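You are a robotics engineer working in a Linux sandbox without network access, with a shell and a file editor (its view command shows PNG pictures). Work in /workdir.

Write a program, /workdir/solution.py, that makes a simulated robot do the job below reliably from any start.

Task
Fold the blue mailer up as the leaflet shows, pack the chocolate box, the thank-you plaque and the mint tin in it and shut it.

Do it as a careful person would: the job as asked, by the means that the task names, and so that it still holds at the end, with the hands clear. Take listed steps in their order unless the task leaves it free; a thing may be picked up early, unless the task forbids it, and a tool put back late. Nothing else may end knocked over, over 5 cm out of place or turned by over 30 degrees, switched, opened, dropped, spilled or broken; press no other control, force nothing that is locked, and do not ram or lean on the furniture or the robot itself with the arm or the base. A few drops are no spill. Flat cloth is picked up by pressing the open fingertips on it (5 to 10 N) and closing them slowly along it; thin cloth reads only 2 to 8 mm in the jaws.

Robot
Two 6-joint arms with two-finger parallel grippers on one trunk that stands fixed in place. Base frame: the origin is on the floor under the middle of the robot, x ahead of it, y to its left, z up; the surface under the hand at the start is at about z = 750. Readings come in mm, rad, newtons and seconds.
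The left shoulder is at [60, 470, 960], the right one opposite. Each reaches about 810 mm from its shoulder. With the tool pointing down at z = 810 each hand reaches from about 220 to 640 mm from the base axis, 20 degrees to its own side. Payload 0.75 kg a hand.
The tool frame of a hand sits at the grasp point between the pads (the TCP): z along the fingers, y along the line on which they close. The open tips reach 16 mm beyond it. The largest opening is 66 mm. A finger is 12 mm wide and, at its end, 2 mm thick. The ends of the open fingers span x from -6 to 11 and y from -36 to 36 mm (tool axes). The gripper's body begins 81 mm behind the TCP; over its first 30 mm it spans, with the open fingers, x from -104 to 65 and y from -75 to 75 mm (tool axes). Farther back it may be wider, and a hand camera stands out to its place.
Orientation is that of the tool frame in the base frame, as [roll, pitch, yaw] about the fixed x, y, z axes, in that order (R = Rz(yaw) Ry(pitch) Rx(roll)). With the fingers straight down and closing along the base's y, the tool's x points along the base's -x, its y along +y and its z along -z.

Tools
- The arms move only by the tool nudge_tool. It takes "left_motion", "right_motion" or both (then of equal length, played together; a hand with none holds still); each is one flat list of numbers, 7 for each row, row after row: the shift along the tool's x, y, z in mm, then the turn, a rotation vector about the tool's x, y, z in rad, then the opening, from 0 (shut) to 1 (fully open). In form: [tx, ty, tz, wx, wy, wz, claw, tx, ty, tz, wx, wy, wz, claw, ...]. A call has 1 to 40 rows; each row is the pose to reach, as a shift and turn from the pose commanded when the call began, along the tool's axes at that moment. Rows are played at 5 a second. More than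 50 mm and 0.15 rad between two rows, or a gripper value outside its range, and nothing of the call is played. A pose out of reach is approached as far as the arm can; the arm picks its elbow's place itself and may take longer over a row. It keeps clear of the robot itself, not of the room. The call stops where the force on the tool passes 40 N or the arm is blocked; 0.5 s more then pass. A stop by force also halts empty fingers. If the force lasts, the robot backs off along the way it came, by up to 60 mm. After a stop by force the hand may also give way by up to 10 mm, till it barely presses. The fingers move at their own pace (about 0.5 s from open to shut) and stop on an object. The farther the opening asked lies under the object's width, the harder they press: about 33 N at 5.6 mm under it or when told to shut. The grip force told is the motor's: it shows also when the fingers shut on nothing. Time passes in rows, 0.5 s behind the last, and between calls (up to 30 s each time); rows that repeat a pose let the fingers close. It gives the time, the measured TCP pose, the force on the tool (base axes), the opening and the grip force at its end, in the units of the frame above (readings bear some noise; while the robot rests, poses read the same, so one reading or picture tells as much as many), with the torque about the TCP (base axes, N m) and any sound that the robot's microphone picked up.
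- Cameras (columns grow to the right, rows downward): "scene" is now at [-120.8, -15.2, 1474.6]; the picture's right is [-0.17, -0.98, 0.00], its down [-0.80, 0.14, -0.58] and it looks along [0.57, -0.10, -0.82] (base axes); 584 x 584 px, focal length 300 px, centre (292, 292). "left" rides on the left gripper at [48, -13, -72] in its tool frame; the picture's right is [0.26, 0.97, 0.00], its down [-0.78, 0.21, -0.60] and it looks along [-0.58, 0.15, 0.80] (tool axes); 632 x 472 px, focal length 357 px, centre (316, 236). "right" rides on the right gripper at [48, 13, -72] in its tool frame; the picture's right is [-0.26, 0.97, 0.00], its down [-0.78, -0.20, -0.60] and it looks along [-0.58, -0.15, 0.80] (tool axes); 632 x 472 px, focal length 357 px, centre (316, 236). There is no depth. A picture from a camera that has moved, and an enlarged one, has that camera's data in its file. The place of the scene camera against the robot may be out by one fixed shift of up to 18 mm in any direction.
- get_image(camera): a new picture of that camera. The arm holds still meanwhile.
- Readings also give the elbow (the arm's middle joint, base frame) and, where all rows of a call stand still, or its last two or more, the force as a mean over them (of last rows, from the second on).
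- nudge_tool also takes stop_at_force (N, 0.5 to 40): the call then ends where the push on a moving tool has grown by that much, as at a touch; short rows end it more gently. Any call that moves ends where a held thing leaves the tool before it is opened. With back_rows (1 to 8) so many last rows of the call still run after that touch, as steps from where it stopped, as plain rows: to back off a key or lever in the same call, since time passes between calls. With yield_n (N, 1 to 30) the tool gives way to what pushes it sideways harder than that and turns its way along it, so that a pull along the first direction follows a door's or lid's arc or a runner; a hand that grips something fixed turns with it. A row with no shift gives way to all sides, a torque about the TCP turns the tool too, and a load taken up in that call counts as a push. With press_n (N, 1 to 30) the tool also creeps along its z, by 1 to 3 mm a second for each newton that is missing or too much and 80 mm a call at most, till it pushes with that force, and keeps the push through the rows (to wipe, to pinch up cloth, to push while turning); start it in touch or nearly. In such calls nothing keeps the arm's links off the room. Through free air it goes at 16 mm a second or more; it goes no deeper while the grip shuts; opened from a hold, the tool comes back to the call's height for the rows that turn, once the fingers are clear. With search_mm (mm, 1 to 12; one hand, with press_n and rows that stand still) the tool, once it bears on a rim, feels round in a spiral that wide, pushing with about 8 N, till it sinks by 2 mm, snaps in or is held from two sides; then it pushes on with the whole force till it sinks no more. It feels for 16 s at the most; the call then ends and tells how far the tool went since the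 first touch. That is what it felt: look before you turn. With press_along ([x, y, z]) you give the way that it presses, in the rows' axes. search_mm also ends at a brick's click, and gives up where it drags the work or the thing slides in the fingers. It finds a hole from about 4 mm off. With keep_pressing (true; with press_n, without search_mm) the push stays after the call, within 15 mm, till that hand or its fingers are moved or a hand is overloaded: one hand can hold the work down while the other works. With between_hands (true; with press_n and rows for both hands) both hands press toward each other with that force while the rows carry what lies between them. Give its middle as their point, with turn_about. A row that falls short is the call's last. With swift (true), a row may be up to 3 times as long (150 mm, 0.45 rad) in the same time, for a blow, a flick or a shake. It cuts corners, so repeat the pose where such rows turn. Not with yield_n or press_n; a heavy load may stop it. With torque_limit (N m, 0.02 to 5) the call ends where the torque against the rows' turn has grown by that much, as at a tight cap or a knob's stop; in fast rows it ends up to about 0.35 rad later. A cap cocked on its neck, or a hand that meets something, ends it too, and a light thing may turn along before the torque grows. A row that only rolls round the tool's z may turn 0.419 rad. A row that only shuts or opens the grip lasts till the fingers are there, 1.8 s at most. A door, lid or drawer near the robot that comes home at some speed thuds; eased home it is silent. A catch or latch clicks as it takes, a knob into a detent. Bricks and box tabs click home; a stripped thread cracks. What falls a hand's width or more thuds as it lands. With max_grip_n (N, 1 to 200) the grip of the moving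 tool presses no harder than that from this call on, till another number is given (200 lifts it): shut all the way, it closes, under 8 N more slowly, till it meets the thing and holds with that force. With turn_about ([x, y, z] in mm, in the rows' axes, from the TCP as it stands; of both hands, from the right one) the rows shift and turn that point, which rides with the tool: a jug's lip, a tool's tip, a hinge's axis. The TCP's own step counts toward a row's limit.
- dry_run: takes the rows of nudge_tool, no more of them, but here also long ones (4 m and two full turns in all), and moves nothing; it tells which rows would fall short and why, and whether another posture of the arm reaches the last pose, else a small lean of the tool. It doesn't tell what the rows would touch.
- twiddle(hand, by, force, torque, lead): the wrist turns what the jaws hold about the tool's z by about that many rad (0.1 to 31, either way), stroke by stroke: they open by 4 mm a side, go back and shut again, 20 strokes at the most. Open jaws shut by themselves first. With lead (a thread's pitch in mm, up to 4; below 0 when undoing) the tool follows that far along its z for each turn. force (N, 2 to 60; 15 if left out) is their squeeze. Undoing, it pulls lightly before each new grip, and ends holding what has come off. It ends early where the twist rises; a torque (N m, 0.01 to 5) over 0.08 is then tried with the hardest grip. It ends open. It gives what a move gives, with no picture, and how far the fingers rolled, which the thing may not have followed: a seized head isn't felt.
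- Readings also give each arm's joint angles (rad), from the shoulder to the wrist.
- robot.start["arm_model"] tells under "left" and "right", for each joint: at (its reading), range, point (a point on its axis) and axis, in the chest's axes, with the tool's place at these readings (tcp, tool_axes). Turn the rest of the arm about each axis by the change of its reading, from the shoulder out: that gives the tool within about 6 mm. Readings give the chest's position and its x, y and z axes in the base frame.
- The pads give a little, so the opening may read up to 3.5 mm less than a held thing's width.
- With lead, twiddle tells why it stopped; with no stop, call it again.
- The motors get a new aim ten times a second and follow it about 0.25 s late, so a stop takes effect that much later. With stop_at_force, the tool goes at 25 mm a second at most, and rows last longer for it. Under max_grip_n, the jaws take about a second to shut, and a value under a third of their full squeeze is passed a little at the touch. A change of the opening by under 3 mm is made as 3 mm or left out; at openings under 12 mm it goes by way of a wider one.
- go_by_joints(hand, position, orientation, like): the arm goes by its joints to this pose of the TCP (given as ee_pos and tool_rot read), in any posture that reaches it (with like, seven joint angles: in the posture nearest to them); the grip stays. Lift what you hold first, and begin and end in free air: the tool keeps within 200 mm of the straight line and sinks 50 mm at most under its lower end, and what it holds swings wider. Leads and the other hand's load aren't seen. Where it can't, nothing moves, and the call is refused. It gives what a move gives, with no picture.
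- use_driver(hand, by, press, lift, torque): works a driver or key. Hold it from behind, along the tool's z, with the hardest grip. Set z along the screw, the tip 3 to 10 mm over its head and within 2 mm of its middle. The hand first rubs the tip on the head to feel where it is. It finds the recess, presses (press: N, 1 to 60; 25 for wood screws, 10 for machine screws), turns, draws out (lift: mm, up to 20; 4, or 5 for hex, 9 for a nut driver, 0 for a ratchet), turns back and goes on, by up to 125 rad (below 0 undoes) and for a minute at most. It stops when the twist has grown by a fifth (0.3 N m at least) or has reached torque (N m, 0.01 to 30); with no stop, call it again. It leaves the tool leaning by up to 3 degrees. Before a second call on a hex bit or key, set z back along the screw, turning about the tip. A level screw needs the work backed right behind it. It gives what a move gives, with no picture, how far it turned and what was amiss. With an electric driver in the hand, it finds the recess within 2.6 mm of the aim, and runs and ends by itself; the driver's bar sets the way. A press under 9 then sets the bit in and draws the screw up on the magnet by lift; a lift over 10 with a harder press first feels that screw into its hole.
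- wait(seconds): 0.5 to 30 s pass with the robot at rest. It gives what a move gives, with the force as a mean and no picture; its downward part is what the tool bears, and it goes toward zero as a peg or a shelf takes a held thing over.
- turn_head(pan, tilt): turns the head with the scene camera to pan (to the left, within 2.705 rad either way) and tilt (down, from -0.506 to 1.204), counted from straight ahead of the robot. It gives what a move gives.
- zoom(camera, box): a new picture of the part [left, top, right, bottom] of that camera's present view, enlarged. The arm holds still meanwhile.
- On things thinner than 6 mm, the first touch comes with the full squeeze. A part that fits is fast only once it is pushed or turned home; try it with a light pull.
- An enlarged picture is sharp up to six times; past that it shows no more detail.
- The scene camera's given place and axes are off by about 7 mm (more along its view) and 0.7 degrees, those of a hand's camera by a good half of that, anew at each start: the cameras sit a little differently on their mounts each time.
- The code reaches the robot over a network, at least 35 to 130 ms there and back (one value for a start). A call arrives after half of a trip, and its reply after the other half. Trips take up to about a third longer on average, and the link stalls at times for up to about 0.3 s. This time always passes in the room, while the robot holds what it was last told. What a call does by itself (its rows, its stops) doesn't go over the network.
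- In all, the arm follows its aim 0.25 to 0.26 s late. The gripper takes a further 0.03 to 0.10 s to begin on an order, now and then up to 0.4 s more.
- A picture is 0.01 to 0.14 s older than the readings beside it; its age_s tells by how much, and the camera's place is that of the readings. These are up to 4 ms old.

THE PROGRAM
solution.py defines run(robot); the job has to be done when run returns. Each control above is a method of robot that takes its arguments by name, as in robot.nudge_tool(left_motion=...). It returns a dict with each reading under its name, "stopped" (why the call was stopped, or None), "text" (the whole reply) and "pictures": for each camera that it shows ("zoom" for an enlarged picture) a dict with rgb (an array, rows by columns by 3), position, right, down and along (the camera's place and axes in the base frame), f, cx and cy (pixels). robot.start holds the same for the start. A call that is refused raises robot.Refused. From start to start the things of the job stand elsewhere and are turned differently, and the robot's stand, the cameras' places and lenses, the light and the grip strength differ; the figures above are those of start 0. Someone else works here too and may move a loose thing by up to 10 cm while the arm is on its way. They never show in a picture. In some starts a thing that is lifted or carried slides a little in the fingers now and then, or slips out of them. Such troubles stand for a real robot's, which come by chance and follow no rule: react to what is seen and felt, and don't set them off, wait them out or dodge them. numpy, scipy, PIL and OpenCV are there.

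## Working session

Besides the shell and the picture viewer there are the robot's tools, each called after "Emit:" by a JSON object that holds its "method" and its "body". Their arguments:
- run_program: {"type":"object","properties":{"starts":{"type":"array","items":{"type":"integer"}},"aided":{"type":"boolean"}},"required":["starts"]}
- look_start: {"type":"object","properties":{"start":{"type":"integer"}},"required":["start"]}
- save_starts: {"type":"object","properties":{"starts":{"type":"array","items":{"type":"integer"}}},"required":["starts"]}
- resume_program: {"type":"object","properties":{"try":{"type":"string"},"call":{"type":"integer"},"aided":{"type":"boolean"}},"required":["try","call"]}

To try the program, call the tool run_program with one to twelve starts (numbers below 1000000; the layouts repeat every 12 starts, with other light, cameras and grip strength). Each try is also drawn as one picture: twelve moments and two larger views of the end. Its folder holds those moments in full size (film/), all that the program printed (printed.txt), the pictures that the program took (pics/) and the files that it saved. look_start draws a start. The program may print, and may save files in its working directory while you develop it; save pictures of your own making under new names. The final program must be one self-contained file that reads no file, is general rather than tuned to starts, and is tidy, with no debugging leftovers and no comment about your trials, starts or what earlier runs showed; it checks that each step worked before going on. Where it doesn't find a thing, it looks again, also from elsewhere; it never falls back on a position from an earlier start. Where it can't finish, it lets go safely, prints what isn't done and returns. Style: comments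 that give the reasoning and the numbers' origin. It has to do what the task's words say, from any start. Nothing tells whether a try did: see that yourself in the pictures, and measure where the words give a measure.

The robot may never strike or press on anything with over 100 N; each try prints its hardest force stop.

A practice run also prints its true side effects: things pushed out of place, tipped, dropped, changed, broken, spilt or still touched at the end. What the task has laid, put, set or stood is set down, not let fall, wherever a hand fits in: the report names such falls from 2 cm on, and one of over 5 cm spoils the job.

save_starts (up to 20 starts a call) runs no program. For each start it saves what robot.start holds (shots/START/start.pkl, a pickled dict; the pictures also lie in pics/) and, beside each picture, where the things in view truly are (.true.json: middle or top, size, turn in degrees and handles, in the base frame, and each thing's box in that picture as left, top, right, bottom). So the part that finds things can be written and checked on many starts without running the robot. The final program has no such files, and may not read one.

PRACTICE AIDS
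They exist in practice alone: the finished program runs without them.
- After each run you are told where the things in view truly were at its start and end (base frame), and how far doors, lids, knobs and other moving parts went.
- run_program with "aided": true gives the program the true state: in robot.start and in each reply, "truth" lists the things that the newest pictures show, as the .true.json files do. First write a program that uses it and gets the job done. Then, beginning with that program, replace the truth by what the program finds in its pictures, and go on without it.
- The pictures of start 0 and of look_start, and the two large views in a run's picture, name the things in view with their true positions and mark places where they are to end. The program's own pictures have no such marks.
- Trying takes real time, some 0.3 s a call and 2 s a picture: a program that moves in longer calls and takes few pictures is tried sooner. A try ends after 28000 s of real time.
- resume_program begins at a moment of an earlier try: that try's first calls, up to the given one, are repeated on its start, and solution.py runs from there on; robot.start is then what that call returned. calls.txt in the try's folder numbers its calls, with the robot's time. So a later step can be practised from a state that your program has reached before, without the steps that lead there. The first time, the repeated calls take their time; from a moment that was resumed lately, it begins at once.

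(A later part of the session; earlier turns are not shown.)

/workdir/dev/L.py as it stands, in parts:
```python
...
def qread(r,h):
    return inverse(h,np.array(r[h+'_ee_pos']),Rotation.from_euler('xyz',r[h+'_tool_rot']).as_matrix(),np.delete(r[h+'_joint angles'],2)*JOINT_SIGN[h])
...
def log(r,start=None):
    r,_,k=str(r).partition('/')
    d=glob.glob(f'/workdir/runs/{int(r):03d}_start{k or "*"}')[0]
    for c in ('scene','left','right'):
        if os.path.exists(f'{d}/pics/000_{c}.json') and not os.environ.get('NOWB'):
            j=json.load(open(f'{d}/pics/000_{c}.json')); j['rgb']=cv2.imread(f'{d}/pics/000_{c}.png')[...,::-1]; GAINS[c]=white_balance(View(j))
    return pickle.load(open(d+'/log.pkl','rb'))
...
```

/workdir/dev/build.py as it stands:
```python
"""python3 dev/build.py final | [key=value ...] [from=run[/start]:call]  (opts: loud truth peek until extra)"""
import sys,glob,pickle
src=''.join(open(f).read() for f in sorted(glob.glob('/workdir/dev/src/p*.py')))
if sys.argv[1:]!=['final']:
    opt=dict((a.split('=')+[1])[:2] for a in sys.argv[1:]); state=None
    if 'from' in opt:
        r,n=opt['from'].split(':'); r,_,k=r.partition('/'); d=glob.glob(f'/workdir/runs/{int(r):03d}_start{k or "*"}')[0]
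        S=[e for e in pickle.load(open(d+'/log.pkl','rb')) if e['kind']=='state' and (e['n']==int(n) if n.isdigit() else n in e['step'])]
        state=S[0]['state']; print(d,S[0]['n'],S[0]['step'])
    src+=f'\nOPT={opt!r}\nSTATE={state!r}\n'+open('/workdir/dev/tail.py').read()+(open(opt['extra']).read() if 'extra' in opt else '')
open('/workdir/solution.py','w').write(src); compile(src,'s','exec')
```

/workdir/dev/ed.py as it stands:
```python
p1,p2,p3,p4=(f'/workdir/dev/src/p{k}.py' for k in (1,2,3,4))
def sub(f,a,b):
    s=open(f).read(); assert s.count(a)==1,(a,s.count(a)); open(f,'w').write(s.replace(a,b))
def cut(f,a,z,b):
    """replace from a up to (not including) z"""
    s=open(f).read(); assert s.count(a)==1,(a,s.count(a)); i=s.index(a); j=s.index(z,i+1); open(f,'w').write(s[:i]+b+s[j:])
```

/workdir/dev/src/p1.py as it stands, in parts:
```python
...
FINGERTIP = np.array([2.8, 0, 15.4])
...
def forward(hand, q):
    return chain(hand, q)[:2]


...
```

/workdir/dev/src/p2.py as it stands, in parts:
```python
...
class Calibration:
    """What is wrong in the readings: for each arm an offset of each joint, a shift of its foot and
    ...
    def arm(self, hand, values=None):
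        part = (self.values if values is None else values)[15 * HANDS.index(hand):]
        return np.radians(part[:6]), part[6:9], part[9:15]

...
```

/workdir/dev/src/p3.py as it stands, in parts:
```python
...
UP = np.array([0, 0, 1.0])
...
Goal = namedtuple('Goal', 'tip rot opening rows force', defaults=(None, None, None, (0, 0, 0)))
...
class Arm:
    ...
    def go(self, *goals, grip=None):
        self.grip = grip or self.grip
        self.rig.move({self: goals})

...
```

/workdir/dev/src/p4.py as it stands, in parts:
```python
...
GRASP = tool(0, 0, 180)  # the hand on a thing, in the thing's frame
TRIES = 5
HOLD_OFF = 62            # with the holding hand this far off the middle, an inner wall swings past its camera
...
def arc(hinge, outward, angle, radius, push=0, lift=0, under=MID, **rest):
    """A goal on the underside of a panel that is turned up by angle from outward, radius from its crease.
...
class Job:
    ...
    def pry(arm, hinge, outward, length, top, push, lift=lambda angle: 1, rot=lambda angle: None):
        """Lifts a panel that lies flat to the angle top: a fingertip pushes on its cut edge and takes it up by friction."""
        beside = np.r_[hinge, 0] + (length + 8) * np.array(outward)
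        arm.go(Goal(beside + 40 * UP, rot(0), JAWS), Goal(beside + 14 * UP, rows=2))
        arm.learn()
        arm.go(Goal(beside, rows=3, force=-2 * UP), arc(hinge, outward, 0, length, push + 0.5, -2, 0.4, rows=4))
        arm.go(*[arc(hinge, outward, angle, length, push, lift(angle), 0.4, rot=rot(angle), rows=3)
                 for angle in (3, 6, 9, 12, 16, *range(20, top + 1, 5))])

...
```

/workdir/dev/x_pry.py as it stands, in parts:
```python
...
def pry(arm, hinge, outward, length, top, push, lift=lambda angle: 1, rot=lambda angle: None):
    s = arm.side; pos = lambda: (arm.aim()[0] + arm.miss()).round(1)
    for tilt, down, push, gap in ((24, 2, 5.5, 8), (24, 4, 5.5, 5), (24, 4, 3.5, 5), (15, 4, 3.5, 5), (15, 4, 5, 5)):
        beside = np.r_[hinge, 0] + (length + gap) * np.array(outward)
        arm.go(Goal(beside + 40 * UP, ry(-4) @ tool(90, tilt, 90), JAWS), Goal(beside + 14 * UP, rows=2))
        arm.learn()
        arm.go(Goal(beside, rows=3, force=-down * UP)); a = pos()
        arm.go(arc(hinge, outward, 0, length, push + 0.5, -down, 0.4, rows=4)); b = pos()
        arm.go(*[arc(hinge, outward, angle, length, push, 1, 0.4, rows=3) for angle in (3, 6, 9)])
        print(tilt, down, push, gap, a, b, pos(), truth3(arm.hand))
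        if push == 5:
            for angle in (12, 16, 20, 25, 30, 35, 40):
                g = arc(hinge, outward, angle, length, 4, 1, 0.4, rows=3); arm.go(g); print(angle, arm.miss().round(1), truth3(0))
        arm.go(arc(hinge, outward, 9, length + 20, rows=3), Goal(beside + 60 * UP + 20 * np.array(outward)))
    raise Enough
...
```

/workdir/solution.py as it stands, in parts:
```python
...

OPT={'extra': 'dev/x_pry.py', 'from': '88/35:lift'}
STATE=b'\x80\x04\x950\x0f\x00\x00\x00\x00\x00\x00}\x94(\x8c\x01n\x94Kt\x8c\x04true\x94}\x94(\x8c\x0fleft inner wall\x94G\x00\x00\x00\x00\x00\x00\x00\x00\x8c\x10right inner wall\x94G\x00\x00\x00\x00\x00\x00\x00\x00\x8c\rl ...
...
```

Emit:
{"method": "resume_program", "body": {"try": "088_start35", "call": 116, "aided": true}}

```text
start 35: the program ran to its end; ended at 294 s after 63 calls; force stops 0; side effects: gift box lid is still touched; picture: runs/091_start35/film.png
truly, at the start (base frame, mm): blue mailer middle [323.0, 10.0, 751.0], turned -72.0 degrees; chocolate box middle [328.0, 343.0, 758.0], turned -95.0 degrees; blue mailer inside top [327.0, 11.0, 753.0], turned -72.0 degrees; thank-you plaque middle [315.0, -350.0, 758.0], turned -72.0 degrees; mint tin middle [415.0, -395.0, 758.0], turned -93.0 degrees; blue mailer back wall middle [413.0, 39.0, 751.0], turned to -0.0 degrees (shut 90.0, open 0.0); blue mailer left back ear middle [374.0, 153.0, 751.0], turned to 0.0 degrees (shut 90.0, open 0.0); blue mailer left outer wall middle [281.0, 139.0, 751.0], turned to -0.0 degrees (shut 90.0, open 0.0); blue mailer left wall top middle [268.0, 178.0, 751.0], turned to 0.0 degrees (shut 90.0, open 0.0); blue mailer front wall middle [234.0, -19.0, 751.0], turned to -0.0 degrees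 (shut 90.0, open 0.0); blue mailer left front ear middle [198.0, 96.0, 751.0], turned to -0.0 degrees (shut 90.0, open 0.0); blue mailer lid middle [500.0, 68.0, 751.0], turned to -0.0 degrees (shut 90.0, open 0.0); blue mailer left lid wing middle [464.0, 177.0, 751.0], turned to 0.0 degrees (shut 90.0, open 0.0); blue mailer right back ear middle [448.0, -75.0, 751.0], turned to 0.0 degrees (shut 90.0, open 0.0); blue mailer left inner wall middle [256.0, 216.0, 751.0], turned to 0.0 degrees (shut 90.0, open 0.0); blue mailer right outer wall middle [365.0, -119.0, 751.0], turned to -0.0 degrees (shut 90.0, open 0.0)
truly, at the end (base frame, mm): blue mailer middle [405.0, -28.0, 752.0], turned -85.0 degrees; chocolate box middle [323.0, 479.0, 758.0], turned -91.0 degrees; blue mailer inside top [409.0, -27.0, 753.0], turned -85.0 degrees; thank-you plaque middle [312.0, -474.0, 758.0], turned -89.0 degrees; mint tin middle [404.0, -459.0, 758.0], turned -91.0 degrees; blue mailer left lid wing middle [581.0, 103.0, 752.0], turned to 0.3 degrees (shut 90.0, open 0.0); blue mailer lid middle [591.0, -12.0, 751.0], turned to 0.0 degrees (shut 90.0, open 0.0); blue mailer right lid wing middle [600.0, -127.0, 751.0], turned to 0.0 degrees (shut 90.0, open 0.0); blue mailer left back ear middle [487.0, 100.0, 752.0], turned to 0.2 degrees (shut 90.0, open 0.0); blue mailer back wall middle [499.0, -20.0, 751.0], turned to -0.0 degrees (shut 90.0, open 0.0); blue mailer right back ear middle [508.0, -140.0, 752.0], turned to 0.0 degrees (shut 90.0, open 0.0); blue mailer tuck flap middle [680.0, -4.0, 752.0], turned to 0.1 degrees (shut 90.0, open 0.0); blue mailer left outer wall middle [394.0, 108.0, 752.0], turned to 0.0 degrees (shut 90.0, open 0.0); blue mailer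 right outer wall middle [417.0, -163.0, 752.0], turned to 0.0 degrees (shut 90.0, open 0.0); blue mailer right wall top middle [420.0, -204.0, 752.0], turned to -0.0 degrees (shut 90.0, open 0.0); blue mailer right inner wall middle [424.0, -244.0, 752.0], turned to -0.0 degrees (shut 90.0, open 0.0)
truly, parts that move: blue mailer back wall turns from 90 (shut) to 0 (open) degrees: -0 at the start, -0 to -0 on the way, -0 at the end; blue mailer left back ear turns from 90 (shut) to 0 (open) degrees: 0 at the start, -0.1 to 0.2 on the way, 0.2 at the end; blue mailer left outer wall turns from 90 (shut) to 0 (open) degrees: -0 at the start, -0 to -0 on the way, 0 at the end; blue mailer left wall top turns from 90 (shut) to 0 (open) degrees: 0 at the start, 0 to 0 on the way, -0 at the end; blue mailer front wall turns from 90 (shut) to 0 (open) degrees: -0 at the start, -0 to -0 on the way, 0 at the end; blue mailer left front ear turns from 90 (shut) to 0 (open) degrees: -0 at the start, -0 to 0.1 on the way, 0.1 at the end; blue mailer lid turns from 90 (shut) to 0 (open) degrees: -0 at the start, -0 to -0 on the way, 0 at the end; blue mailer left lid wing turns from 90 (shut) to 0 (open) degrees: 0 at the start, 0 to 0.3 on the way, 0.3 at the end
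24 2 5.5 8 [ 185.8 -162.8    0.9] [ 186.3 -151.6    1.5] [ 189.7 -149.8    9.6] [-0.0, 0.0, 7.1]
24 4 5.5 5 [ 185.2 -156.9    1.1] [ 187.4 -149.6    1.3] [ 190.4 -147.7   12.6] [-0.0, 0.0, 10.8]
24 4 3.5 5 [ 183.8 -158.4    1.1] [ 188.2 -149.2    1.4] [ 178.3 -122.6   13.3] [-0.0, 0.0, 1.1]
15 4 3.5 5 [ 185.7 -157.7    0.9] [ 186.6 -149.     1.1] [ 188.  -148.1    9.4] [-0.0, 0.0, 8.2]
15 4 5 5 [ 187.3 -156.1    0.7] [ 188.  -147.5    0.9] [ 192.2 -145.8   13. ] [-0.0, 0.0, 10.5]
12 [-12.4  35.2   5.6] [-0.0, 0.0, -0.0]
16 [-11.5  34.5   6.7] [-0.0, 0.0, -0.0]
20 [-11.6  33.3   4.4] [-0.0, 0.0, -0.0]
25 [-12.1  31.6   2. ] [-0.0, 0.0, -0.0]
30 [-12.2  31.    3.1] [-0.0, 0.0, -0.0]
35 [-12.   30.6   2.1] [-0.0, 0.0, -0.0]
40 [-11.4  28.6   0.9] [-0.0, 0.0, -0.0]
```

```bash
cd /workdir && python3 - <<'E'
s=open('dev/x_pry.py').read()
s=s.replace("((24, 2, 5.5, 8), (24, 4, 5.5, 5), (24, 4, 3.5, 5), (15, 4, 3.5, 5), (15, 4, 5, 5))","((32, 3, 3.5, 4), (32, 3, 5, 4), (38, 3, 3.5, 4), (38, 3, 5, 4), (44, 2, 3.5, 4), (44, 2, 5, 4))").replace("push == 5:","0:")
open('dev/x_pry.py','w').write(s)
E
python3 dev/build.py extra=dev/x_pry.py from=88/35:lift
```

```text
/workdir/runs/088_start35 116 lift the right wing
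```

Emit:
{"method": "resume_program", "body": {"try": "088_start35", "call": 116, "aided": true}}

```text
start 35: the program ran to its end; ended at 292 s after 55 calls; force stops 0; side effects: gift box lid is still touched; picture: runs/092_start35/film.png
truly, at the start (base frame, mm): blue mailer middle [323.0, 10.0, 751.0], turned -72.0 degrees; chocolate box middle [328.0, 343.0, 758.0], turned -95.0 degrees; blue mailer inside top [327.0, 11.0, 753.0], turned -72.0 degrees; thank-you plaque middle [315.0, -350.0, 758.0], turned -72.0 degrees; mint tin middle [415.0, -395.0, 758.0], turned -93.0 degrees; blue mailer back wall middle [413.0, 39.0, 751.0], turned to -0.0 degrees (shut 90.0, open 0.0); blue mailer left back ear middle [374.0, 153.0, 751.0], turned to 0.0 degrees (shut 90.0, open 0.0); blue mailer left outer wall middle [281.0, 139.0, 751.0], turned to -0.0 degrees (shut 90.0, open 0.0); blue mailer left wall top middle [268.0, 178.0, 751.0], turned to 0.0 degrees (shut 90.0, open 0.0); blue mailer front wall middle [234.0, -19.0, 751.0], turned to -0.0 degrees (shut 90.0, open 0.0); blue mailer left front ear middle [198.0, 96.0, 751.0], turned to -0.0 degrees (shut 90.0, open 0.0); blue mailer lid middle [500.0, 68.0, 751.0], turned to -0.0 degrees (shut 90.0, open 0.0); blue mailer left lid wing middle [464.0, 177.0, 751.0], turned to 0.0 degrees (shut 90.0, open 0.0); blue mailer right back ear middle [448.0, -75.0, 751.0], turned to 0.0 degrees (shut 90.0, open 0.0); blue mailer left inner wall middle [256.0, 216.0, 751.0], turned to 0.0 degrees (shut 90.0, open 0.0); blue mailer right outer wall middle [365.0, -119.0, 751.0], turned to -0.0 degrees (shut 90.0, open 0.0)
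truly, at the end (base frame, mm): blue mailer middle [403.0, -27.0, 752.0], turned -86.0 degrees; chocolate box middle [323.0, 479.0, 758.0], turned -91.0 degrees; blue mailer inside top [407.0, -26.0, 753.0], turned -86.0 degrees; thank-you plaque middle [312.0, -474.0, 758.0], turned -89.0 degrees; mint tin middle [404.0, -459.0, 758.0], turned -91.0 degrees; blue mailer left lid wing middle [581.0, 101.0, 752.0], turned to 0.3 degrees (shut 90.0, open 0.0); blue mailer lid middle [589.0, -14.0, 751.0], turned to 0.0 degrees (shut 90.0, open 0.0); blue mailer left back ear middle [487.0, 100.0, 752.0], turned to 0.1 degrees (shut 90.0, open 0.0); blue mailer back wall middle [497.0, -20.0, 751.0], turned to -0.0 degrees (shut 90.0, open 0.0); blue mailer right lid wing middle [597.0, -128.0, 751.0], turned to -0.0 degrees (shut 90.0, open 0.0); blue mailer tuck flap middle [678.0, -7.0, 752.0], turned to 0.1 degrees (shut 90.0, open 0.0); blue mailer right back ear middle [504.0, -140.0, 752.0], turned to 0.0 degrees (shut 90.0, open 0.0); blue mailer left outer wall middle [394.0, 109.0, 752.0], turned to 0.0 degrees (shut 90.0, open 0.0); blue mailer right wall top middle [416.0, -203.0, 752.0], turned to -0.0 degrees (shut 90.0, open 0.0); blue mailer right outer wall middle [413.0, -162.0, 752.0], turned to -0.0 degrees (shut 90.0, open 0.0); blue mailer right inner wall middle [419.0, -243.0, 752.0], turned to -0.0 degrees (shut 90.0, open 0.0)
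truly, parts that move: blue mailer back wall turns from 90 (shut) to 0 (open) degrees: -0 at the start, -0 to -0 on the way, -0 at the end; blue mailer left back ear turns from 90 (shut) to 0 (open) degrees: 0 at the start, -0.1 to 0.1 on the way, 0.1 at the end; blue mailer left outer wall turns from 90 (shut) to 0 (open) degrees: -0 at the start, -0 to -0 on the way, 0 at the end; blue mailer left wall top turns from 90 (shut) to 0 (open) degrees: 0 at the start, 0 to 0 on the way, -0 at the end; blue mailer front wall turns from 90 (shut) to 0 (open) degrees: -0 at the start, -0 to -0 on the way, 0 at the end; blue mailer left front ear turns from 90 (shut) to 0 (open) degrees: -0 at the start, -0 to 0.2 on the way, 0.2 at the end; blue mailer lid turns from 90 (shut) to 0 (open) degrees: -0 at the start, -0 to -0 on the way, 0 at the end; blue mailer left lid wing turns from 90 (shut) to 0 (open) degrees: 0 at the start, 0 to 0.3 on the way, 0.3 at the end
32 3 3.5 4 [ 185.9 -158.1    1.1] [ 186.7 -152.7    1.5] [ 189.9 -151.4    9.8] [-0.0, 0.0, 5.3]
32 3 5 4 [ 184.7 -155.5    1.2] [ 188.2 -151.3    1.6] [ 191.8 -149.2   13.3] [-0.0, 0.0, 10.5]
38 3 3.5 4 [ 186.8 -158.8    1.3] [ 189.5 -150.6    1.8] [ 190.2 -149.8   11.1] [-0.0, 0.0, 6.7]
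38 3 5 4 [ 189.  -156.6    1.7] [ 189.3 -150.3    1.9] [ 191.9 -148.1   15.9] [-0.0, 0.0, 11.0]
44 2 3.5 4 [ 189.4 -157.4    1.7] [ 190.9 -150.     2.1] [ 192.2 -148.6   13.1] [-0.0, 0.0, 8.8]
44 2 5 4 [ 188.1 -155.5    1.9] [ 188.2 -149.5    2.1] [ 189.5 -147.8   14.8] [-0.0, 0.0, 10.5]
```

```bash
cd /workdir && python3 - <<'E'
exec(open('dev/ed.py').read())
sub(p4,'''(length + 8) * np.array(outward)''','''(length + 6) * np.array(outward)''')
sub(p4,'''        arm.go(Goal(beside, rows=3, force=-2 * UP), arc(hinge, outward, 0, length, push + 0.5, -2, 0.4, rows=4))''',
'''        # It is pressed well down on the table, so that it meets the edge low and does not ride over it.
        arm.go(Goal(beside, rows=3, force=-4 * UP), arc(hinge, outward, 0, length, push + 0.5, -4, 0.4, rows=4))''')
sub(p4,'TRIES = 5','TRIES = 6')
E
for k in 38 33; do cut -c1-130 runs/088_start$k/dev.txt | grep -v "err \[[^]]*\] $" | sed -n '/RAISE THE RIGHT/,/TUCK FLAP/p' | sed 's/lid=[^ ]* //; s/err \[[^]]*\]//'; done
```

```text
273 RAISE THE RIGHT SIDE t=563
300   at [397.3 -18.1   0. ]  row=48/47 rwt=50/54 riw=21/18 fw=87/86 bw=83/85 
300 ROLL IN THE RIGHT SIDE t=620
301     stopped in row 24 (right hand): the held thing left the tool; the comm
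304     stopped in row 4 (right hand): the held thing left the tool; the comma
319   at [395.9 -20.9  -1.5]  row=90/90 rwt=90/69 riw=90 fw=87/86 bw=84/86 
325   at [396.  -20.9  -1.5]  row=90 rwt=90/69 riw=90 fw=87/86 bw=84/86 
325 ROLL IN THE RIGHT SIDE t=676
337     heard: click, click 
340   at [394.  -22.7  -2.7]  row=90/90 rwt=90/80 riw=90 fw=88/88 bw=84/86 
346   at [393.9 -22.7  -2.7]  row=90 rwt=90/89 riw=90 fw=89/88 bw=85/86 
346 RAISE THE LEFT SIDE t=725
377   at [394.2 -25.4  -2.8]  low=35/34 lwt=50/47 liw=31/35 fw=89/88 bw=85/87 
377 ROLL IN THE LEFT SIDE t=791
378     stopped in row 19 (left hand): the force on the tool passed its limit 
378   TROUBLE stopped in row 19 (left hand): the force on the tool passed its limit at 40 N (the reading [('roll_side', 1522), ('g
381   at [397.4 -28.8  -3.9]  low=44/40 lwt=93/60 liw=94/4 fw=90 bw=85 
381 ROLL IN THE LEFT SIDE t=805
396     stopped in row 4 (left hand): the held thing left the tool; the comman
411   at [396.4 -29.5  -3.3]  low=90 lwt=90/69 liw=90 fw=90/88 bw=90/88 
417   at [396.3 -29.5  -3.4]  low=90 lwt=90/70 liw=90 fw=90/88 bw=90/88 
417 ROLL IN THE LEFT SIDE t=875
427     heard: click, click 
430   at [394.6 -27.8  -2.4]  low=90 lwt=90/80 liw=90 fw=90/89 bw=90/88 
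436   at [394.6 -27.9  -2.5]  low=90 lwt=90/90 liw=90 fw=90/89 bw=90/89 
436 FOLD IN THE TUCK FLAP t=919
273 RAISE THE RIGHT SIDE t=545
299   at [408.9 -18.8   4.6]  row=48/47 rwt=50/53 riw=21/19 fw=88/87 bw=83/85 
299 ROLL IN THE RIGHT SIDE t=600
301     stopped in row 4 (right hand): the held thing left the tool; the comma
305     heard: click, click 
308   at [409.  -19.8   4.2]  row=90/90 rwt=90/81 riw=90 fw=88/88 bw=85/87 
314   at [409.  -19.9   4.1]  row=90 rwt=90/89 riw=90 fw=88/88 bw=85/88 
314 RAISE THE LEFT SIDE t=634
352   at [392.  -23.8  -0.5]  low=49/48 lwt=48/56 liw=17/11 fw=90/89 bw=86/88 
352 ROLL IN THE LEFT SIDE t=713
354     stopped in row 4 (left hand): the held thing left the tool; the comman
355     stopped in row 1 (left hand): the held thing left the tool; the comman
369   at [390.8 -21.2  -0.8]  low=90 lwt=90/69 liw=90 fw=90/89 bw=90/88 
376   at [390.8 -21.6  -0.8]  low=90 lwt=90/70 liw=90 fw=90/89 bw=90/88 
376 ROLL IN THE LEFT SIDE t=770
380     heard: click, click 
383   at [389.8 -20.7  -0.4]  low=90 lwt=90/81 liw=90 fw=90/89 bw=90/89 
390   at [389.7 -21.2  -0.3]  low=90 lwt=90/90 liw=90 fw=90/89 bw=90/89 
390 FOLD IN THE TUCK FLAP t=802
```

```bash
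cd /workdir && python3 - <<'E'
exec(open('dev/L.py').read())
for r in ['88/37','88/38','88/33','88/27','88/34','88/35','88/36','88/41','81/22','81/23']:
    L=log(r); st=[e for e in L if e['kind']=='state']; lines=open(glob.glob(f'runs/{int(r[:2]):03d}_start{r[3:]}')[0]+'/dev.txt').read().split('\n')
    clicks=[int(l.split()[0]) for l in lines if 'click' in l]
    C=Calibration(); C.values=[e for e in L if e['kind']=='survey'][-1]['values']
    for a,b in zip(st,st[1:]):
        if 'roll' not in a['step']: continue
        h='left' if 'left' in a['step'] else 'right'; out=[]; off,sh,_=C.arm(h)
        for e in L:
            if e['kind']=='nudge_tool' and a['n']<e['n']<=b['n']:
                q,w,fing,F=e['arms'][h]; A,o=e['frame']; P,R=forward(h,qread(e['r'],h)+off); W=e['r'][h+'_width']
                p=(P+sh+R@(FINGERTIP+[0,fing*W/2,0])-o)@A
                if p[2]<32 and w==0 and len(out)<7: out.append(f"{W:.1f}@{abs(p[1]):.0f},{p[2]:.0f}"+('*' if e['n'] in clicks else ''))
        print(r,h[0],*out)
E
```

```text
88/37 r 14.3@102,26 14.1@104,31 14.1@103,25 14.0@103,25 13.9@103,25 13.9@104,25
88/37 r 13.6@100,24 13.0@101,24 13.0@101,23 12.0@101,23 10.1@101,23
88/37 r 9.8@100,26 9.2@102,32 8.5@100,26 8.7@100,26 8.7@100,25 8.8@101,32 8.7@99,25*
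88/38 r 15.9@100,28 15.4@102,31 15.4@101,25 14.6@102,31 14.6@102,26 13.8@102,30 13.8@102,25
88/38 r 13.0@100,25 11.9@101,31 11.9@101,24 10.0@101,30 10.0@101,24 9.2@101,29 9.2@101,24
88/38 l
88/38 l 14.6@101,30 14.9@100,25 14.6@101,28 14.9@101,23 13.8@102,28 13.8@101,24 13.0@102,28
88/38 l 13.2@99,30 12.7@99,26 11.3@100,29 10.8@99,25 10.3@100,27 10.0@100,22 9.5@101,26
88/33 r 8.8@100,32 9.1@100,29*
88/33 l 13.6@101,29 13.9@102,21 13.4@104,26 13.4@103,19 12.6@104,26 12.6@103,18 11.5@104,26
88/33 l 9.0@100,28 9.0@100,22*
88/27 r 16.3@101,25 16.8@101,20 13.1@102,22 13.1@102,18 9.0@102,20 9.0@102,18*
88/27 l 16.8@101,22 17.0@101,18 13.6@102,21 12.7@101,18 9.0@102,20 9.2@102,16*
88/34 r 13.9@100,31 13.9@101,26 12.4@101,29 12.4@101,25 9.9@101,28 9.0@101,24*
88/34 l 16.1@101,28 16.1@101,24 12.7@101,26 12.7@101,21 9.3@101,24 9.3@101,21*
88/35 r
88/35 l 16.2@100,31 16.4@99,25 14.9@100,28 15.1@100,22 12.6@101,26 12.6@100,22 10.3@101,25
88/36 r 15.2@101,22 14.4@101,19 9.4@101,22 9.4@101,17*
88/36 l 15.6@100,24 15.6@100,19 10.5@101,23 9.0@101,17*
88/41 r 12.6@101,32 12.6@102,25 9.9@102,30 9.9@102,24 9.0@102,29 9.0@103,24*
88/41 l 15.9@100,28 15.9@100,23 8.7@101,25 8.7@100,24 8.7@101,24 8.7@101,24 8.7@101,24*
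81/22 r 14.0@100,31 14.4@101,25 13.0@101,30 13.0@101,24 10.4@100,29 10.4@101,23
81/22 r 12.2@99,32 12.6@99,24 9.0@99,29 9.0@100,24 9.0@100,29 9.0@100,24*
81/22 l 17.6@100,30 18.4@100,23 16.2@102,26 15.8@101,22 13.3@102,26 12.6@101,22
81/22 l 9.0@99,28 9.0@100,25*
81/23 r 14.3@101,32 14.7@101,26 13.6@101,30 14.0@102,24 12.6@102,30 12.6@102,24
81/23 r 12.6@99,26 10.5@100,29 10.5@100,23 9.1@100,30 9.1@100,23
81/23 l 12.6@99,27 12.6@100,19 9.1@100,23 9.1@100,16*
```

```bash
cd /workdir && grep -E "SHUT|LOWER" runs/088_start36/dev.txt; cat > dev/x_miss.py <<'E'

_astride = Job.astride; COUNT = [0]
def astride(u, z, lean, opening, push=0, down=0, tilt=25, rows=6):
    if COUNT[0] == 1 and u in (-45, -31, -37, -48): u, push, opening = u - 22, 0, min(66, opening + 22)
    return _astride(u, z, lean, opening, push, down, tilt, rows)
Job.astride = staticmethod(astride)
_shut = Job.shut_lid
def shut_lid(self):
    COUNT[0] += 1; _shut(self)
Job.shut_lid = shut_lid
E
python3 dev/build.py loud extra=dev/x_miss.py from=88/36:shut
```

```text
477 LOWER THE LID t=1002
495 SHUT THE LID t=1046
/workdir/runs/088_start36 495 shut the lid
```

Emit:
{"method": "resume_program", "body": {"try": "088_start36", "call": 495, "aided": true}}

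```text
start 36: the program ran to its end; ended at 1424 s after 169 calls; force stops 0; side effects: none; picture: runs/093_start36/film.png
truly, at the start (base frame, mm): blue mailer middle [266.0, -38.0, 751.0], turned -91.0 degrees; chocolate box middle [468.0, 252.0, 758.0], turned -97.0 degrees; blue mailer inside top [270.0, -38.0, 753.0], turned -91.0 degrees; thank-you plaque middle [321.0, -409.0, 758.0], turned -100.0 degrees; mint tin middle [508.0, -266.0, 758.0], turned -116.0 degrees; blue mailer left back ear middle [360.0, 81.0, 751.0], turned to 0.0 degrees (shut 90.0, open 0.0); blue mailer back wall middle [360.0, -39.0, 751.0], turned to -0.0 degrees (shut 90.0, open 0.0); blue mailer left outer wall middle [268.0, 98.0, 751.0], turned to -0.0 degrees (shut 90.0, open 0.0); blue mailer left lid wing middle [454.0, 75.0, 751.0], turned to 0.0 degrees (shut 90.0, open 0.0); blue mailer lid middle [453.0, -40.0, 751.0], turned to -0.0 degrees (shut 90.0, open 0.0); blue mailer left wall top middle [268.0, 139.0, 751.0], turned to 0.0 degrees (shut 90.0, open 0.0); blue mailer left inner wall middle [269.0, 179.0, 751.0], turned to 0.0 degrees (shut 90.0, open 0.0); blue mailer right back ear middle [357.0, -159.0, 751.0], turned to 0.0 degrees (shut 90.0, open 0.0); blue mailer tuck flap middle [541.0, -41.0, 751.0], turned to -0.0 degrees (shut 90.0, open 0.0); blue mailer right lid wing middle [451.0, -155.0, 751.0], turned to 0.0 degrees (shut 90.0, open 0.0); blue mailer right outer wall middle [265.0, -174.0, 751.0], turned to -0.0 degrees (shut 90.0, open 0.0)
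truly, at the end (base frame, mm): blue mailer middle [463.0, 63.0, 751.0], turned -117.0 degrees; chocolate box middle [458.0, 33.0, 761.0], turned -110.0 degrees; blue mailer inside top [467.0, 61.0, 753.0], turned -117.0 degrees; thank-you plaque middle [451.0, 32.0, 778.0], turned -115.0 degrees; mint tin middle [454.0, 33.0, 794.0], turned -116.0 degrees; blue mailer left lid wing middle [522.0, 136.0, 874.0], turned to 79.5 degrees (shut 90.0, open 0.0); blue mailer left wall top middle [507.0, 147.0, 827.0], turned to 88.3 degrees (shut 90.0, open 0.0); blue mailer tuck flap middle [464.0, 62.0, 943.0], turned to 61.8 degrees (shut 90.0, open 0.0); blue mailer left outer wall middle [509.0, 150.0, 789.0], turned to 89.6 degrees (shut 90.0, open 0.0); blue mailer left inner wall middle [505.0, 144.0, 790.0], turned to 91.1 degrees (shut 90.0, open 0.0); blue mailer front wall middle [413.0, 89.0, 789.0], turned to 89.8 degrees (shut 90.0, open 0.0)
truly, parts that move: blue mailer left back ear turns from 90 (shut) to 0 (open) degrees: 0 at the start, -78.9 to 172 on the way, 89.5 at the end; blue mailer back wall turns from 90 (shut) to 0 (open) degrees: -0 at the start, -0.1 to 161.9 on the way, 89.9 at the end; blue mailer left outer wall turns from 90 (shut) to 0 (open) degrees: -0 at the start, -0 to 90.4 on the way, 89.6 at the end; blue mailer left lid wing turns from 90 (shut) to 0 (open) degrees: 0 at the start, 0 to 172 on the way, 79.5 at the end; blue mailer lid turns from 90 (shut) to 0 (open) degrees: -0 at the start, -67.9 to 45.5 on the way, 12.2 at the end; blue mailer left wall top turns from 90 (shut) to 0 (open) degrees: 0 at the start, 0 to 99.3 on the way, 88.3 at the end; blue mailer left inner wall turns from 90 (shut) to 0 (open) degrees: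 0 at the start, 0 to 109.5 on the way, 91.1 at the end; blue mailer right back ear turns from 90 (shut) to 0 (open) degrees: 0 at the start, -78.9 to 172 on the way, 89.5 at the end
0.1] 2 looks
543   side view lid=12/16 tf=63/62 rw=98 lw=80
543 OPEN THE LID WIDE t=1141
544   at [468.6  58.6 -22.3] err [ 0.4 -1.2  0. ] 
554   at [396.6 -12.7   0.3] err [-0.3 -0.8 -0.3] 2 looks
559   at [408.1  97.1  -2.4] err [-0.3 -0.5  0.1] 2 looks
559   TROUBLE the mailer was moved meanwhile [('open_lid', 1618), ('hold_down', 1218)]
open the lid wide: the mailer was moved meanwhile
560     stopped in row 11 (left hand): the arm was blocked (hand on something 
564   at [467.2  54.1  -8.6] err [-0.5 -2.1 -0.1] 2 looks
570   side view lid=12/14 tf=63/62 rw=98 lw=80
570 OPEN THE LID WIDE t=1201
571   at [468.4  54.7  -9.4] err [-0.1 -1.5 -0.2] 
581   at [397.1 -13.3   0.1] err [-0.1 -0.8 -0.3] 2 looks
586   at [410.8  93.5  -3. ] err [ 0.4 -1.  -0.5] 2 looks
586   TROUBLE the mailer was moved meanwhile [('open_lid', 1618), ('hold_down', 1218)]
open the lid wide: the mailer was moved meanwhile
587     stopped in row 11 (left hand): the arm was blocked (hand on something 
591   at [460.7  61.1 -14.7] err [-0.8 -1.6  0.5] 2 looks
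597   side view lid=6/7 tf=66/62 rw=98 lw=99
597 OPEN THE LID WIDE t=1260
598   at [461.2  61.3 -15.1] err [-0.3 -1.5  0.2] 
608   at [398.6 -11.6   0.4] err [-0.6 -1.1 -0.3] 2 looks
613   at [409.3  94.4  -2.2] err [ 0.8 -1.2 -0.7] 2 looks
613   TROUBLE the mailer was moved meanwhile [('open_lid', 1618), ('hold_down', 1218)]
open the lid wide: the mailer was moved meanwhile
614     stopped in row 12 (left hand): the arm was blocked (hand on something 
618   at [475.6  56.6 -12.6] err [-0.6 -1.9 -0.2] 2 looks
624   side view lid=17/16 tf=64/62 rw=98 lw=99
624 OPEN THE LID WIDE t=1320
625   at [475.8  56.9 -12.7] err [-0.4 -1.7 -0.3] 
635   at [398.1 -13.    0.5] err [-0.5 -1.1 -0.2] 2 looks
641   at [414.3  92.8  -5.6] err [ 0.3 -1.6 -0.2] 2 looks
641   TROUBLE the mailer was moved meanwhile [('open_lid', 1618), ('hold_down', 1218)]
open the lid wide: the mailer was moved meanwhile
642     stopped in row 11 (left hand): the arm was blocked (hand on something 
646   at [460.   65.9 -26.5] err [-0.7 -0.8 -0.1] 2 looks
650   TROUBLE the left arm would pass a joint limit [('inspect_lid', 1775), ('view_lid', 1563)]
open the lid wide: the left arm would pass a joint limit
657   at [461.2  65.8 -27. ] err [-0.3 -1.3 -0.2] 
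660   TROUBLE the left arm would pass a joint limit [('inspect_lid', 1775), ('view_lid', 1563)]
open the lid wide: the left arm would pass a joint limit
664 NOT DONE: open the lid wide
664 NOT DONE: open the lid wide
```

```bash
cd /workdir; ls; ls dev dev/src; wc -l dev/src/*.py; cat dev/build.py; cat dev/tail.py; cat dev/x_miss.py
```

```text
dev
pics
runs
shots
solution.py
start0
dev:
L.py
base0.py
build.py
cal2.pkl
col.py
dry.py
dry2.py
ed.py
forces.py
geom.py
jerr.py
kin.py
lib.py
lidopt.py
lidsim.py
mk.py
mont.py
mot0.py
mot1.py
recal.py
rect.py
resurvey.py
sag.py
src
src_073
src_075
src_081
tail.py
tips.py
vis0.py
work.pkl
x_miss.py
x_pry.py
x_split.py

dev/src:
p1.py
p2.py
p3.py
p4.py
  251 dev/src/p1.py
  412 dev/src/p2.py
  254 dev/src/p3.py
  863 dev/src/p4.py
 1780 total
"""python3 dev/build.py final | [key=value ...] [from=run[/start]:call]  (opts: loud truth peek until extra)"""
import sys,glob,pickle
src=''.join(open(f).read() for f in sorted(glob.glob('/workdir/dev/src/p*.py')))
if sys.argv[1:]!=['final']:
    opt=dict((a.split('=')+[1])[:2] for a in sys.argv[1:]); state=None
    if 'from' in opt:
        r,n=opt['from'].split(':'); r,_,k=r.partition('/'); d=glob.glob(f'/workdir/runs/{int(r):03d}_start{k or "*"}')[0]
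        S=[e for e in pickle.load(open(d+'/log.pkl','rb')) if e['kind']=='state' and (e['n']==int(n) if n.isdigit() else n in e['step'])]
        state=S[0]['state']; print(d,S[0]['n'],S[0]['step'])
    src+=f'\nOPT={opt!r}\nSTATE={state!r}\n'+open('/workdir/dev/tail.py').read()+(open(opt['extra']).read() if 'extra' in opt else '')
open('/workdir/solution.py','w').write(src); compile(src,'s','exec')


# ======================= development only
import pickle, time, traceback
np.set_printoptions(suppress=True, linewidth=220)
DEV = dict(n=0, log=[], lines=[], truth=[], true={}, gauge=None, job=None)
NM = lambda n: n[12:].replace('lid wing', 'wing')
SH = lambda n: ''.join(w[0] for w in n.split()) if n != 'lid' else 'lid'
def say(*a):
    line = f"{DEV['n']} " + ' '.join(str(x) for x in a); DEV['lines'].append(line)
    if OPT.get('loud'): print(line)
_call = Rig.call
def call(self, control, **a):
    r = _call(self, control, **a); DEV['n'] += 1
    if r.get('truth') and control in ('zoom', 'get_image'):
        DEV['truth'] = r['truth']; DEV['true'].update({NM(t['name']): t['now'] for t in r['truth'] if 'now' in t})
    extra = [l for l in r['text'].split('\n') if l.startswith('heard')] + [f'{k} {r[k]}' for k in r if 'reach' in k]
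    if extra or r.get('stopped'): say('   ', *extra, (r.get('stopped') or '')[:70])
    DEV['log'].append(dict(n=DEV['n'], kind=control, r={k: v for k, v in r.items() if k not in ('text', 'pictures')}, frame=self.frame,
                           pics={k: dict(p, rgb=cv2.imencode('.png', p['rgb'])[1]) for k, p in r.get('pictures', {}).items() if control in ('zoom', 'get_image') and not DEV.get('peeking')},
                           arms={a.hand: (a.q, a.opening, a.finger, a.force) for a in getattr(self, 'arms', [])},
                           servo={a.hand: (a.trail, a.bias, getattr(a, 'told', None)) for a in getattr(self, 'arms', [])}))
    return r
Rig.call = call
_command = Arm.command
def command(self, *a):
    self.told = _command(self, *a); return self.told
Arm.command = command
def true_pose():
    M = {'left outer wall': (0, 98.1), 'right outer wall': (0, -98.1), 'front wall': (-56.5, 0), 'back wall': (56.5, 0)}; A = []; B = []; yaws = []
    for t in DEV['truth']:
        k = t['name'][12:]
        if k in M: A.append(M[k]); B.append(t['pivot'][:2])
        if t['name'] == 'blue mailer': A.append((0, 0)); B.append(t['centre'][:2]); yaws.append(t['yaw'] + 90.)
    if not A or not yaws: return None
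    A = np.array(A, float); B = np.array(B, float); a = A - A.mean(0); b = B - B.mean(0)
    if len(A) > 2: yaws.append(np.degrees(np.arctan2((a[:, 0] * b[:, 1] - a[:, 1] * b[:, 0]).sum(), (a * b).sum())))
    yaw = yaws[-1] + wrap(yaws[0] - yaws[-1], 180) / 2
    return np.r_[B.mean(0) - rz(yaw)[:2, :2] @ A.mean(0), yaw]
def gauged(p):
    if DEV['gauge'] is None: return p
    est, tru = DEV['gauge']; return np.r_[est[:2] + rz(est[2] - tru[2])[:2, :2] @ (p[:2] - tru[:2]), p[2] + est[2] - tru[2]]
_survey = Lookout.survey
def survey(self, *outs):
    before = (self.pose.copy(), dict(self.angles)); n0 = DEV['n']; t0 = time.process_time(); view = None
    try: view = _survey(self, *outs)
    except Trouble:
        say('SURVEY FAILED')
        if not OPT.get('truth'): raise
    finally:
        tp = true_pose()
        DEV['log'].append(dict(n=DEV['n'], n0=n0, kind='survey', before=before, outs=outs, pose=self.pose.copy(), angles=dict(self.angles), tp=None if tp is None else gauged(tp),
                               ta=dict(DEV['true']), values=self.rig.calibration.values, balls=[b for a in self.rig.arms for b in a.balls()]))
    fresh = {NM(t['name']): t['now'] for t in DEV['truth'] if 'now' in t}; DEV['log'][-1]['fresh'] = fresh
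    names = [n for n in PANELS if any(n in o for o in outs) or abs(self.angles[n] - fresh.get(n, self.angles[n])) > 7 and n in ('lid', 'back wall', 'front wall', 'tuck flap') or n == 'lid' and outs and self.angles['back wall'] > 45]
    if any('wall top' in k for o in outs for k in o): names += [n for n in ('front wall', 'back wall') if n not in names]
    say('  at', self.pose.round(1), '' if tp is None else f'err {(self.pose - gauged(tp)).round(1)}', *[f"{SH(n)}={self.angles[n]:.0f}" + (f"/{fresh[n]:.0f}" if n in fresh else '') for n in names],
        f"{DEV['n'] - n0} looks" if DEV['n'] - n0 > 1 else '')
    if OPT.get('truth') and tp is not None and DEV['gauge'] is not None:
        if max(apart(self.pose, gauged(tp))) > 4: self.pose = gauged(tp)
        self.angles = {**self.angles, **fresh}; self.rig.frame = placed(self.pose)
    return view
Lookout.survey = survey
_find = Lookout.find
def find(self, name, *a, **k):
    p = _find(self, name, *a, **k)
    for t in DEV['truth']:
        if t['name'] == name:
            e = p[:3] - gauged(np.array([*t['centre'][:2], t['yaw']], float)); e[2] = wrap(e[2], 180)
            if np.abs(e).max() > 3: say('  find', name, p.round(), 'err', e.round(1))
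    return p
Lookout.find = find
_solve = Calibration.solve
def solve(self):
    r = _solve(self); tp = true_pose()
    if tp is not None: DEV['gauge'] = self.poses[-1].copy(), tp
    say('  cal', {k: round(float(v), 2) for k, v in r.items()}, self.values[:6].round(1), self.values[15:21].round(1), '' if tp is None else (self.poses[-1] - tp).round(1)); return r
Calibration.solve = solve
def snapshot(job):
    return pickle.dumps(dict(n=DEV['n'], true=DEV['true'], gauge=DEV['gauge'], frame=job.rig.frame, values=job.rig.calibration.values, mounts=job.rig.calibration.mounts,
        arms=[{k: v for k, v in a.__dict__.items() if k != 'rig'} for a in job.rig.arms], look={k: v for k, v in job.lookout.__dict__.items() if k not in ('rig', 'whole', 'pan')},
        holder=job.holder and job.holder.hand, heard=job.rig.heard, clicked=[a.hand for a in job.clicked], job={k: v for k, v in job.__dict__.items() if k not in ('rig', 'left', 'right', 'lookout', 'holder', 'clicked')}))
def restore(job, blob):
    s = pickle.loads(blob); DEV.update(n=s['n'], true=s['true'], gauge=s['gauge']); job.rig.frame = s['frame']; job.rig.calibration.values = s['values']; job.rig.calibration.mounts = s['mounts']
    for a, d in zip(job.rig.arms, s['arms']): a.__dict__.update(d)
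    if 'places' not in s['job']: s['job']['places'] = {n: np.array([400, 500., 0]) for n in THINGS}
    job.lookout.gains = dict.fromkeys(('scene', 'left', 'right'), 1); job.lookout.__dict__.update(s['look']); job.__dict__.update(s['job']); job.holder = s['holder'] and getattr(job, s['holder']); job.rig.heard = s.get('heard', 'click'); job.clicked = [getattr(job, h) for h in s.get('clicked', [h for h in HANDS if job.lookout.angles[h + ' outer wall'] > 80])]
class Enough(Exception): pass
_attempt = Job.attempt
def attempt(self, name, action):
    if getattr(action, 'func', None) not in (self.lookout.survey, self.inspect_lid, self.check_packed) and action != self.inspect_lid and (action != self.find_things or 'find' in name) and name != 'clear the hands' and action != self.park_both:
        DEV['log'].append(dict(n=DEV['n'], kind='state', step=name, state=snapshot(self)))
        if OPT.get('until') and OPT['until'] in name: raise Enough
        say(name.upper(), f"t={self.rig.reply['time_s']:.0f}")
    def logged():
        try: action()
        except Trouble as t: say('  TROUBLE', str(t)[:90], [(f.name, f.lineno) for f in traceback.extract_tb(t.__traceback__)][1:3]); raise
    return _attempt(self, name, logged)
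Job.attempt = attempt
_ml = Lookout.measure_lid
def measure_lid(self, arm):
    before = dict(self.angles); _ml(self, arm)
    DEV['log'].append(dict(n=DEV['n'], kind='side', before=before, pose=self.pose.copy(), angles=dict(self.angles), ta=dict(DEV['true']), hand=arm.hand, q=arm.joints(), values=self.rig.calibration.values, mounts=self.rig.calibration.mounts, balls=[b for a in self.rig.arms if a is not arm for b in a.balls()]))
    say('  side view', *[f"{SH(n)}={self.angles[n]:.0f}/{DEV['true'].get(n, 0):.0f}" for n in ('lid', 'tuck flap')], *[f'{SH(n)}={v:.0f}' for n, v in DEV['true'].items() if abs(v - 90) > 4 and n not in ('lid', 'tuck flap')])
Lookout.measure_lid = measure_lid
def peek(tag='', cam='scene'):
    """truth of the moment, for practice"""
    job = DEV['job']; old = dict(DEV['true']); DEV['peeking'] = 1; job.rig.call('get_image', camera=cam); DEV['peeking'] = 0; tp = true_pose()
    say('   ', tag, '' if tp is None else gauged(tp).round(1), *[f'{SH(n)}={v:.0f}' for n, v in DEV['true'].items() if abs(v - old.get(n, 0)) > 1.5],
        *[f"{a.hand[0]}{(a.aim()[0] + a.miss()).round(1)} miss{a.miss().round(1)} w{a.width()}" for a in job.rig.arms if a is not job.holder and abs(a.aim()[0][1]) < 280 and a.aim()[0][2] < 220])
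if OPT.get('peek'):
    _play = Rig.play
    def play(self, plans):
        _play(self, plans)
        if min(a.aim()[0][2] for a in plans) < 200: peek()
    Rig.play = play
_run = run
_init = Job.__init__
def init(self, robot):
    _init(self, robot); DEV['job'] = self
    if STATE: restore(self, STATE)
Job.__init__ = init
def run(robot):
    try: undone = Job(robot).run(); say('NOT DONE: ' + undone[0] if undone else 'DONE'); print(DEV['lines'][-1])
    except Enough: pass
    except Exception as e:
        print('ERROR', repr(e)[:200], [(f.name, f.lineno) for f in traceback.extract_tb(e.__traceback__)][-5:])
    finally:
        pickle.dump(DEV['log'], open('log.pkl', 'wb')); open('dev.txt', 'w').write('\n'.join(DEV['lines']) + '\n')

_astride = Job.astride; COUNT = [0]
def astride(u, z, lean, opening, push=0, down=0, tilt=25, rows=6):
    if COUNT[0] == 1 and u in (-45, -31, -37, -48): u, push, opening = u - 22, 0, min(66, opening + 22)
    return _astride(u, z, lean, opening, push, down, tilt, rows)
Job.astride = staticmethod(astride)
_shut = Job.shut_lid
def shut_lid(self):
    COUNT[0] += 1; _shut(self)
Job.shut_lid = shut_lid
```

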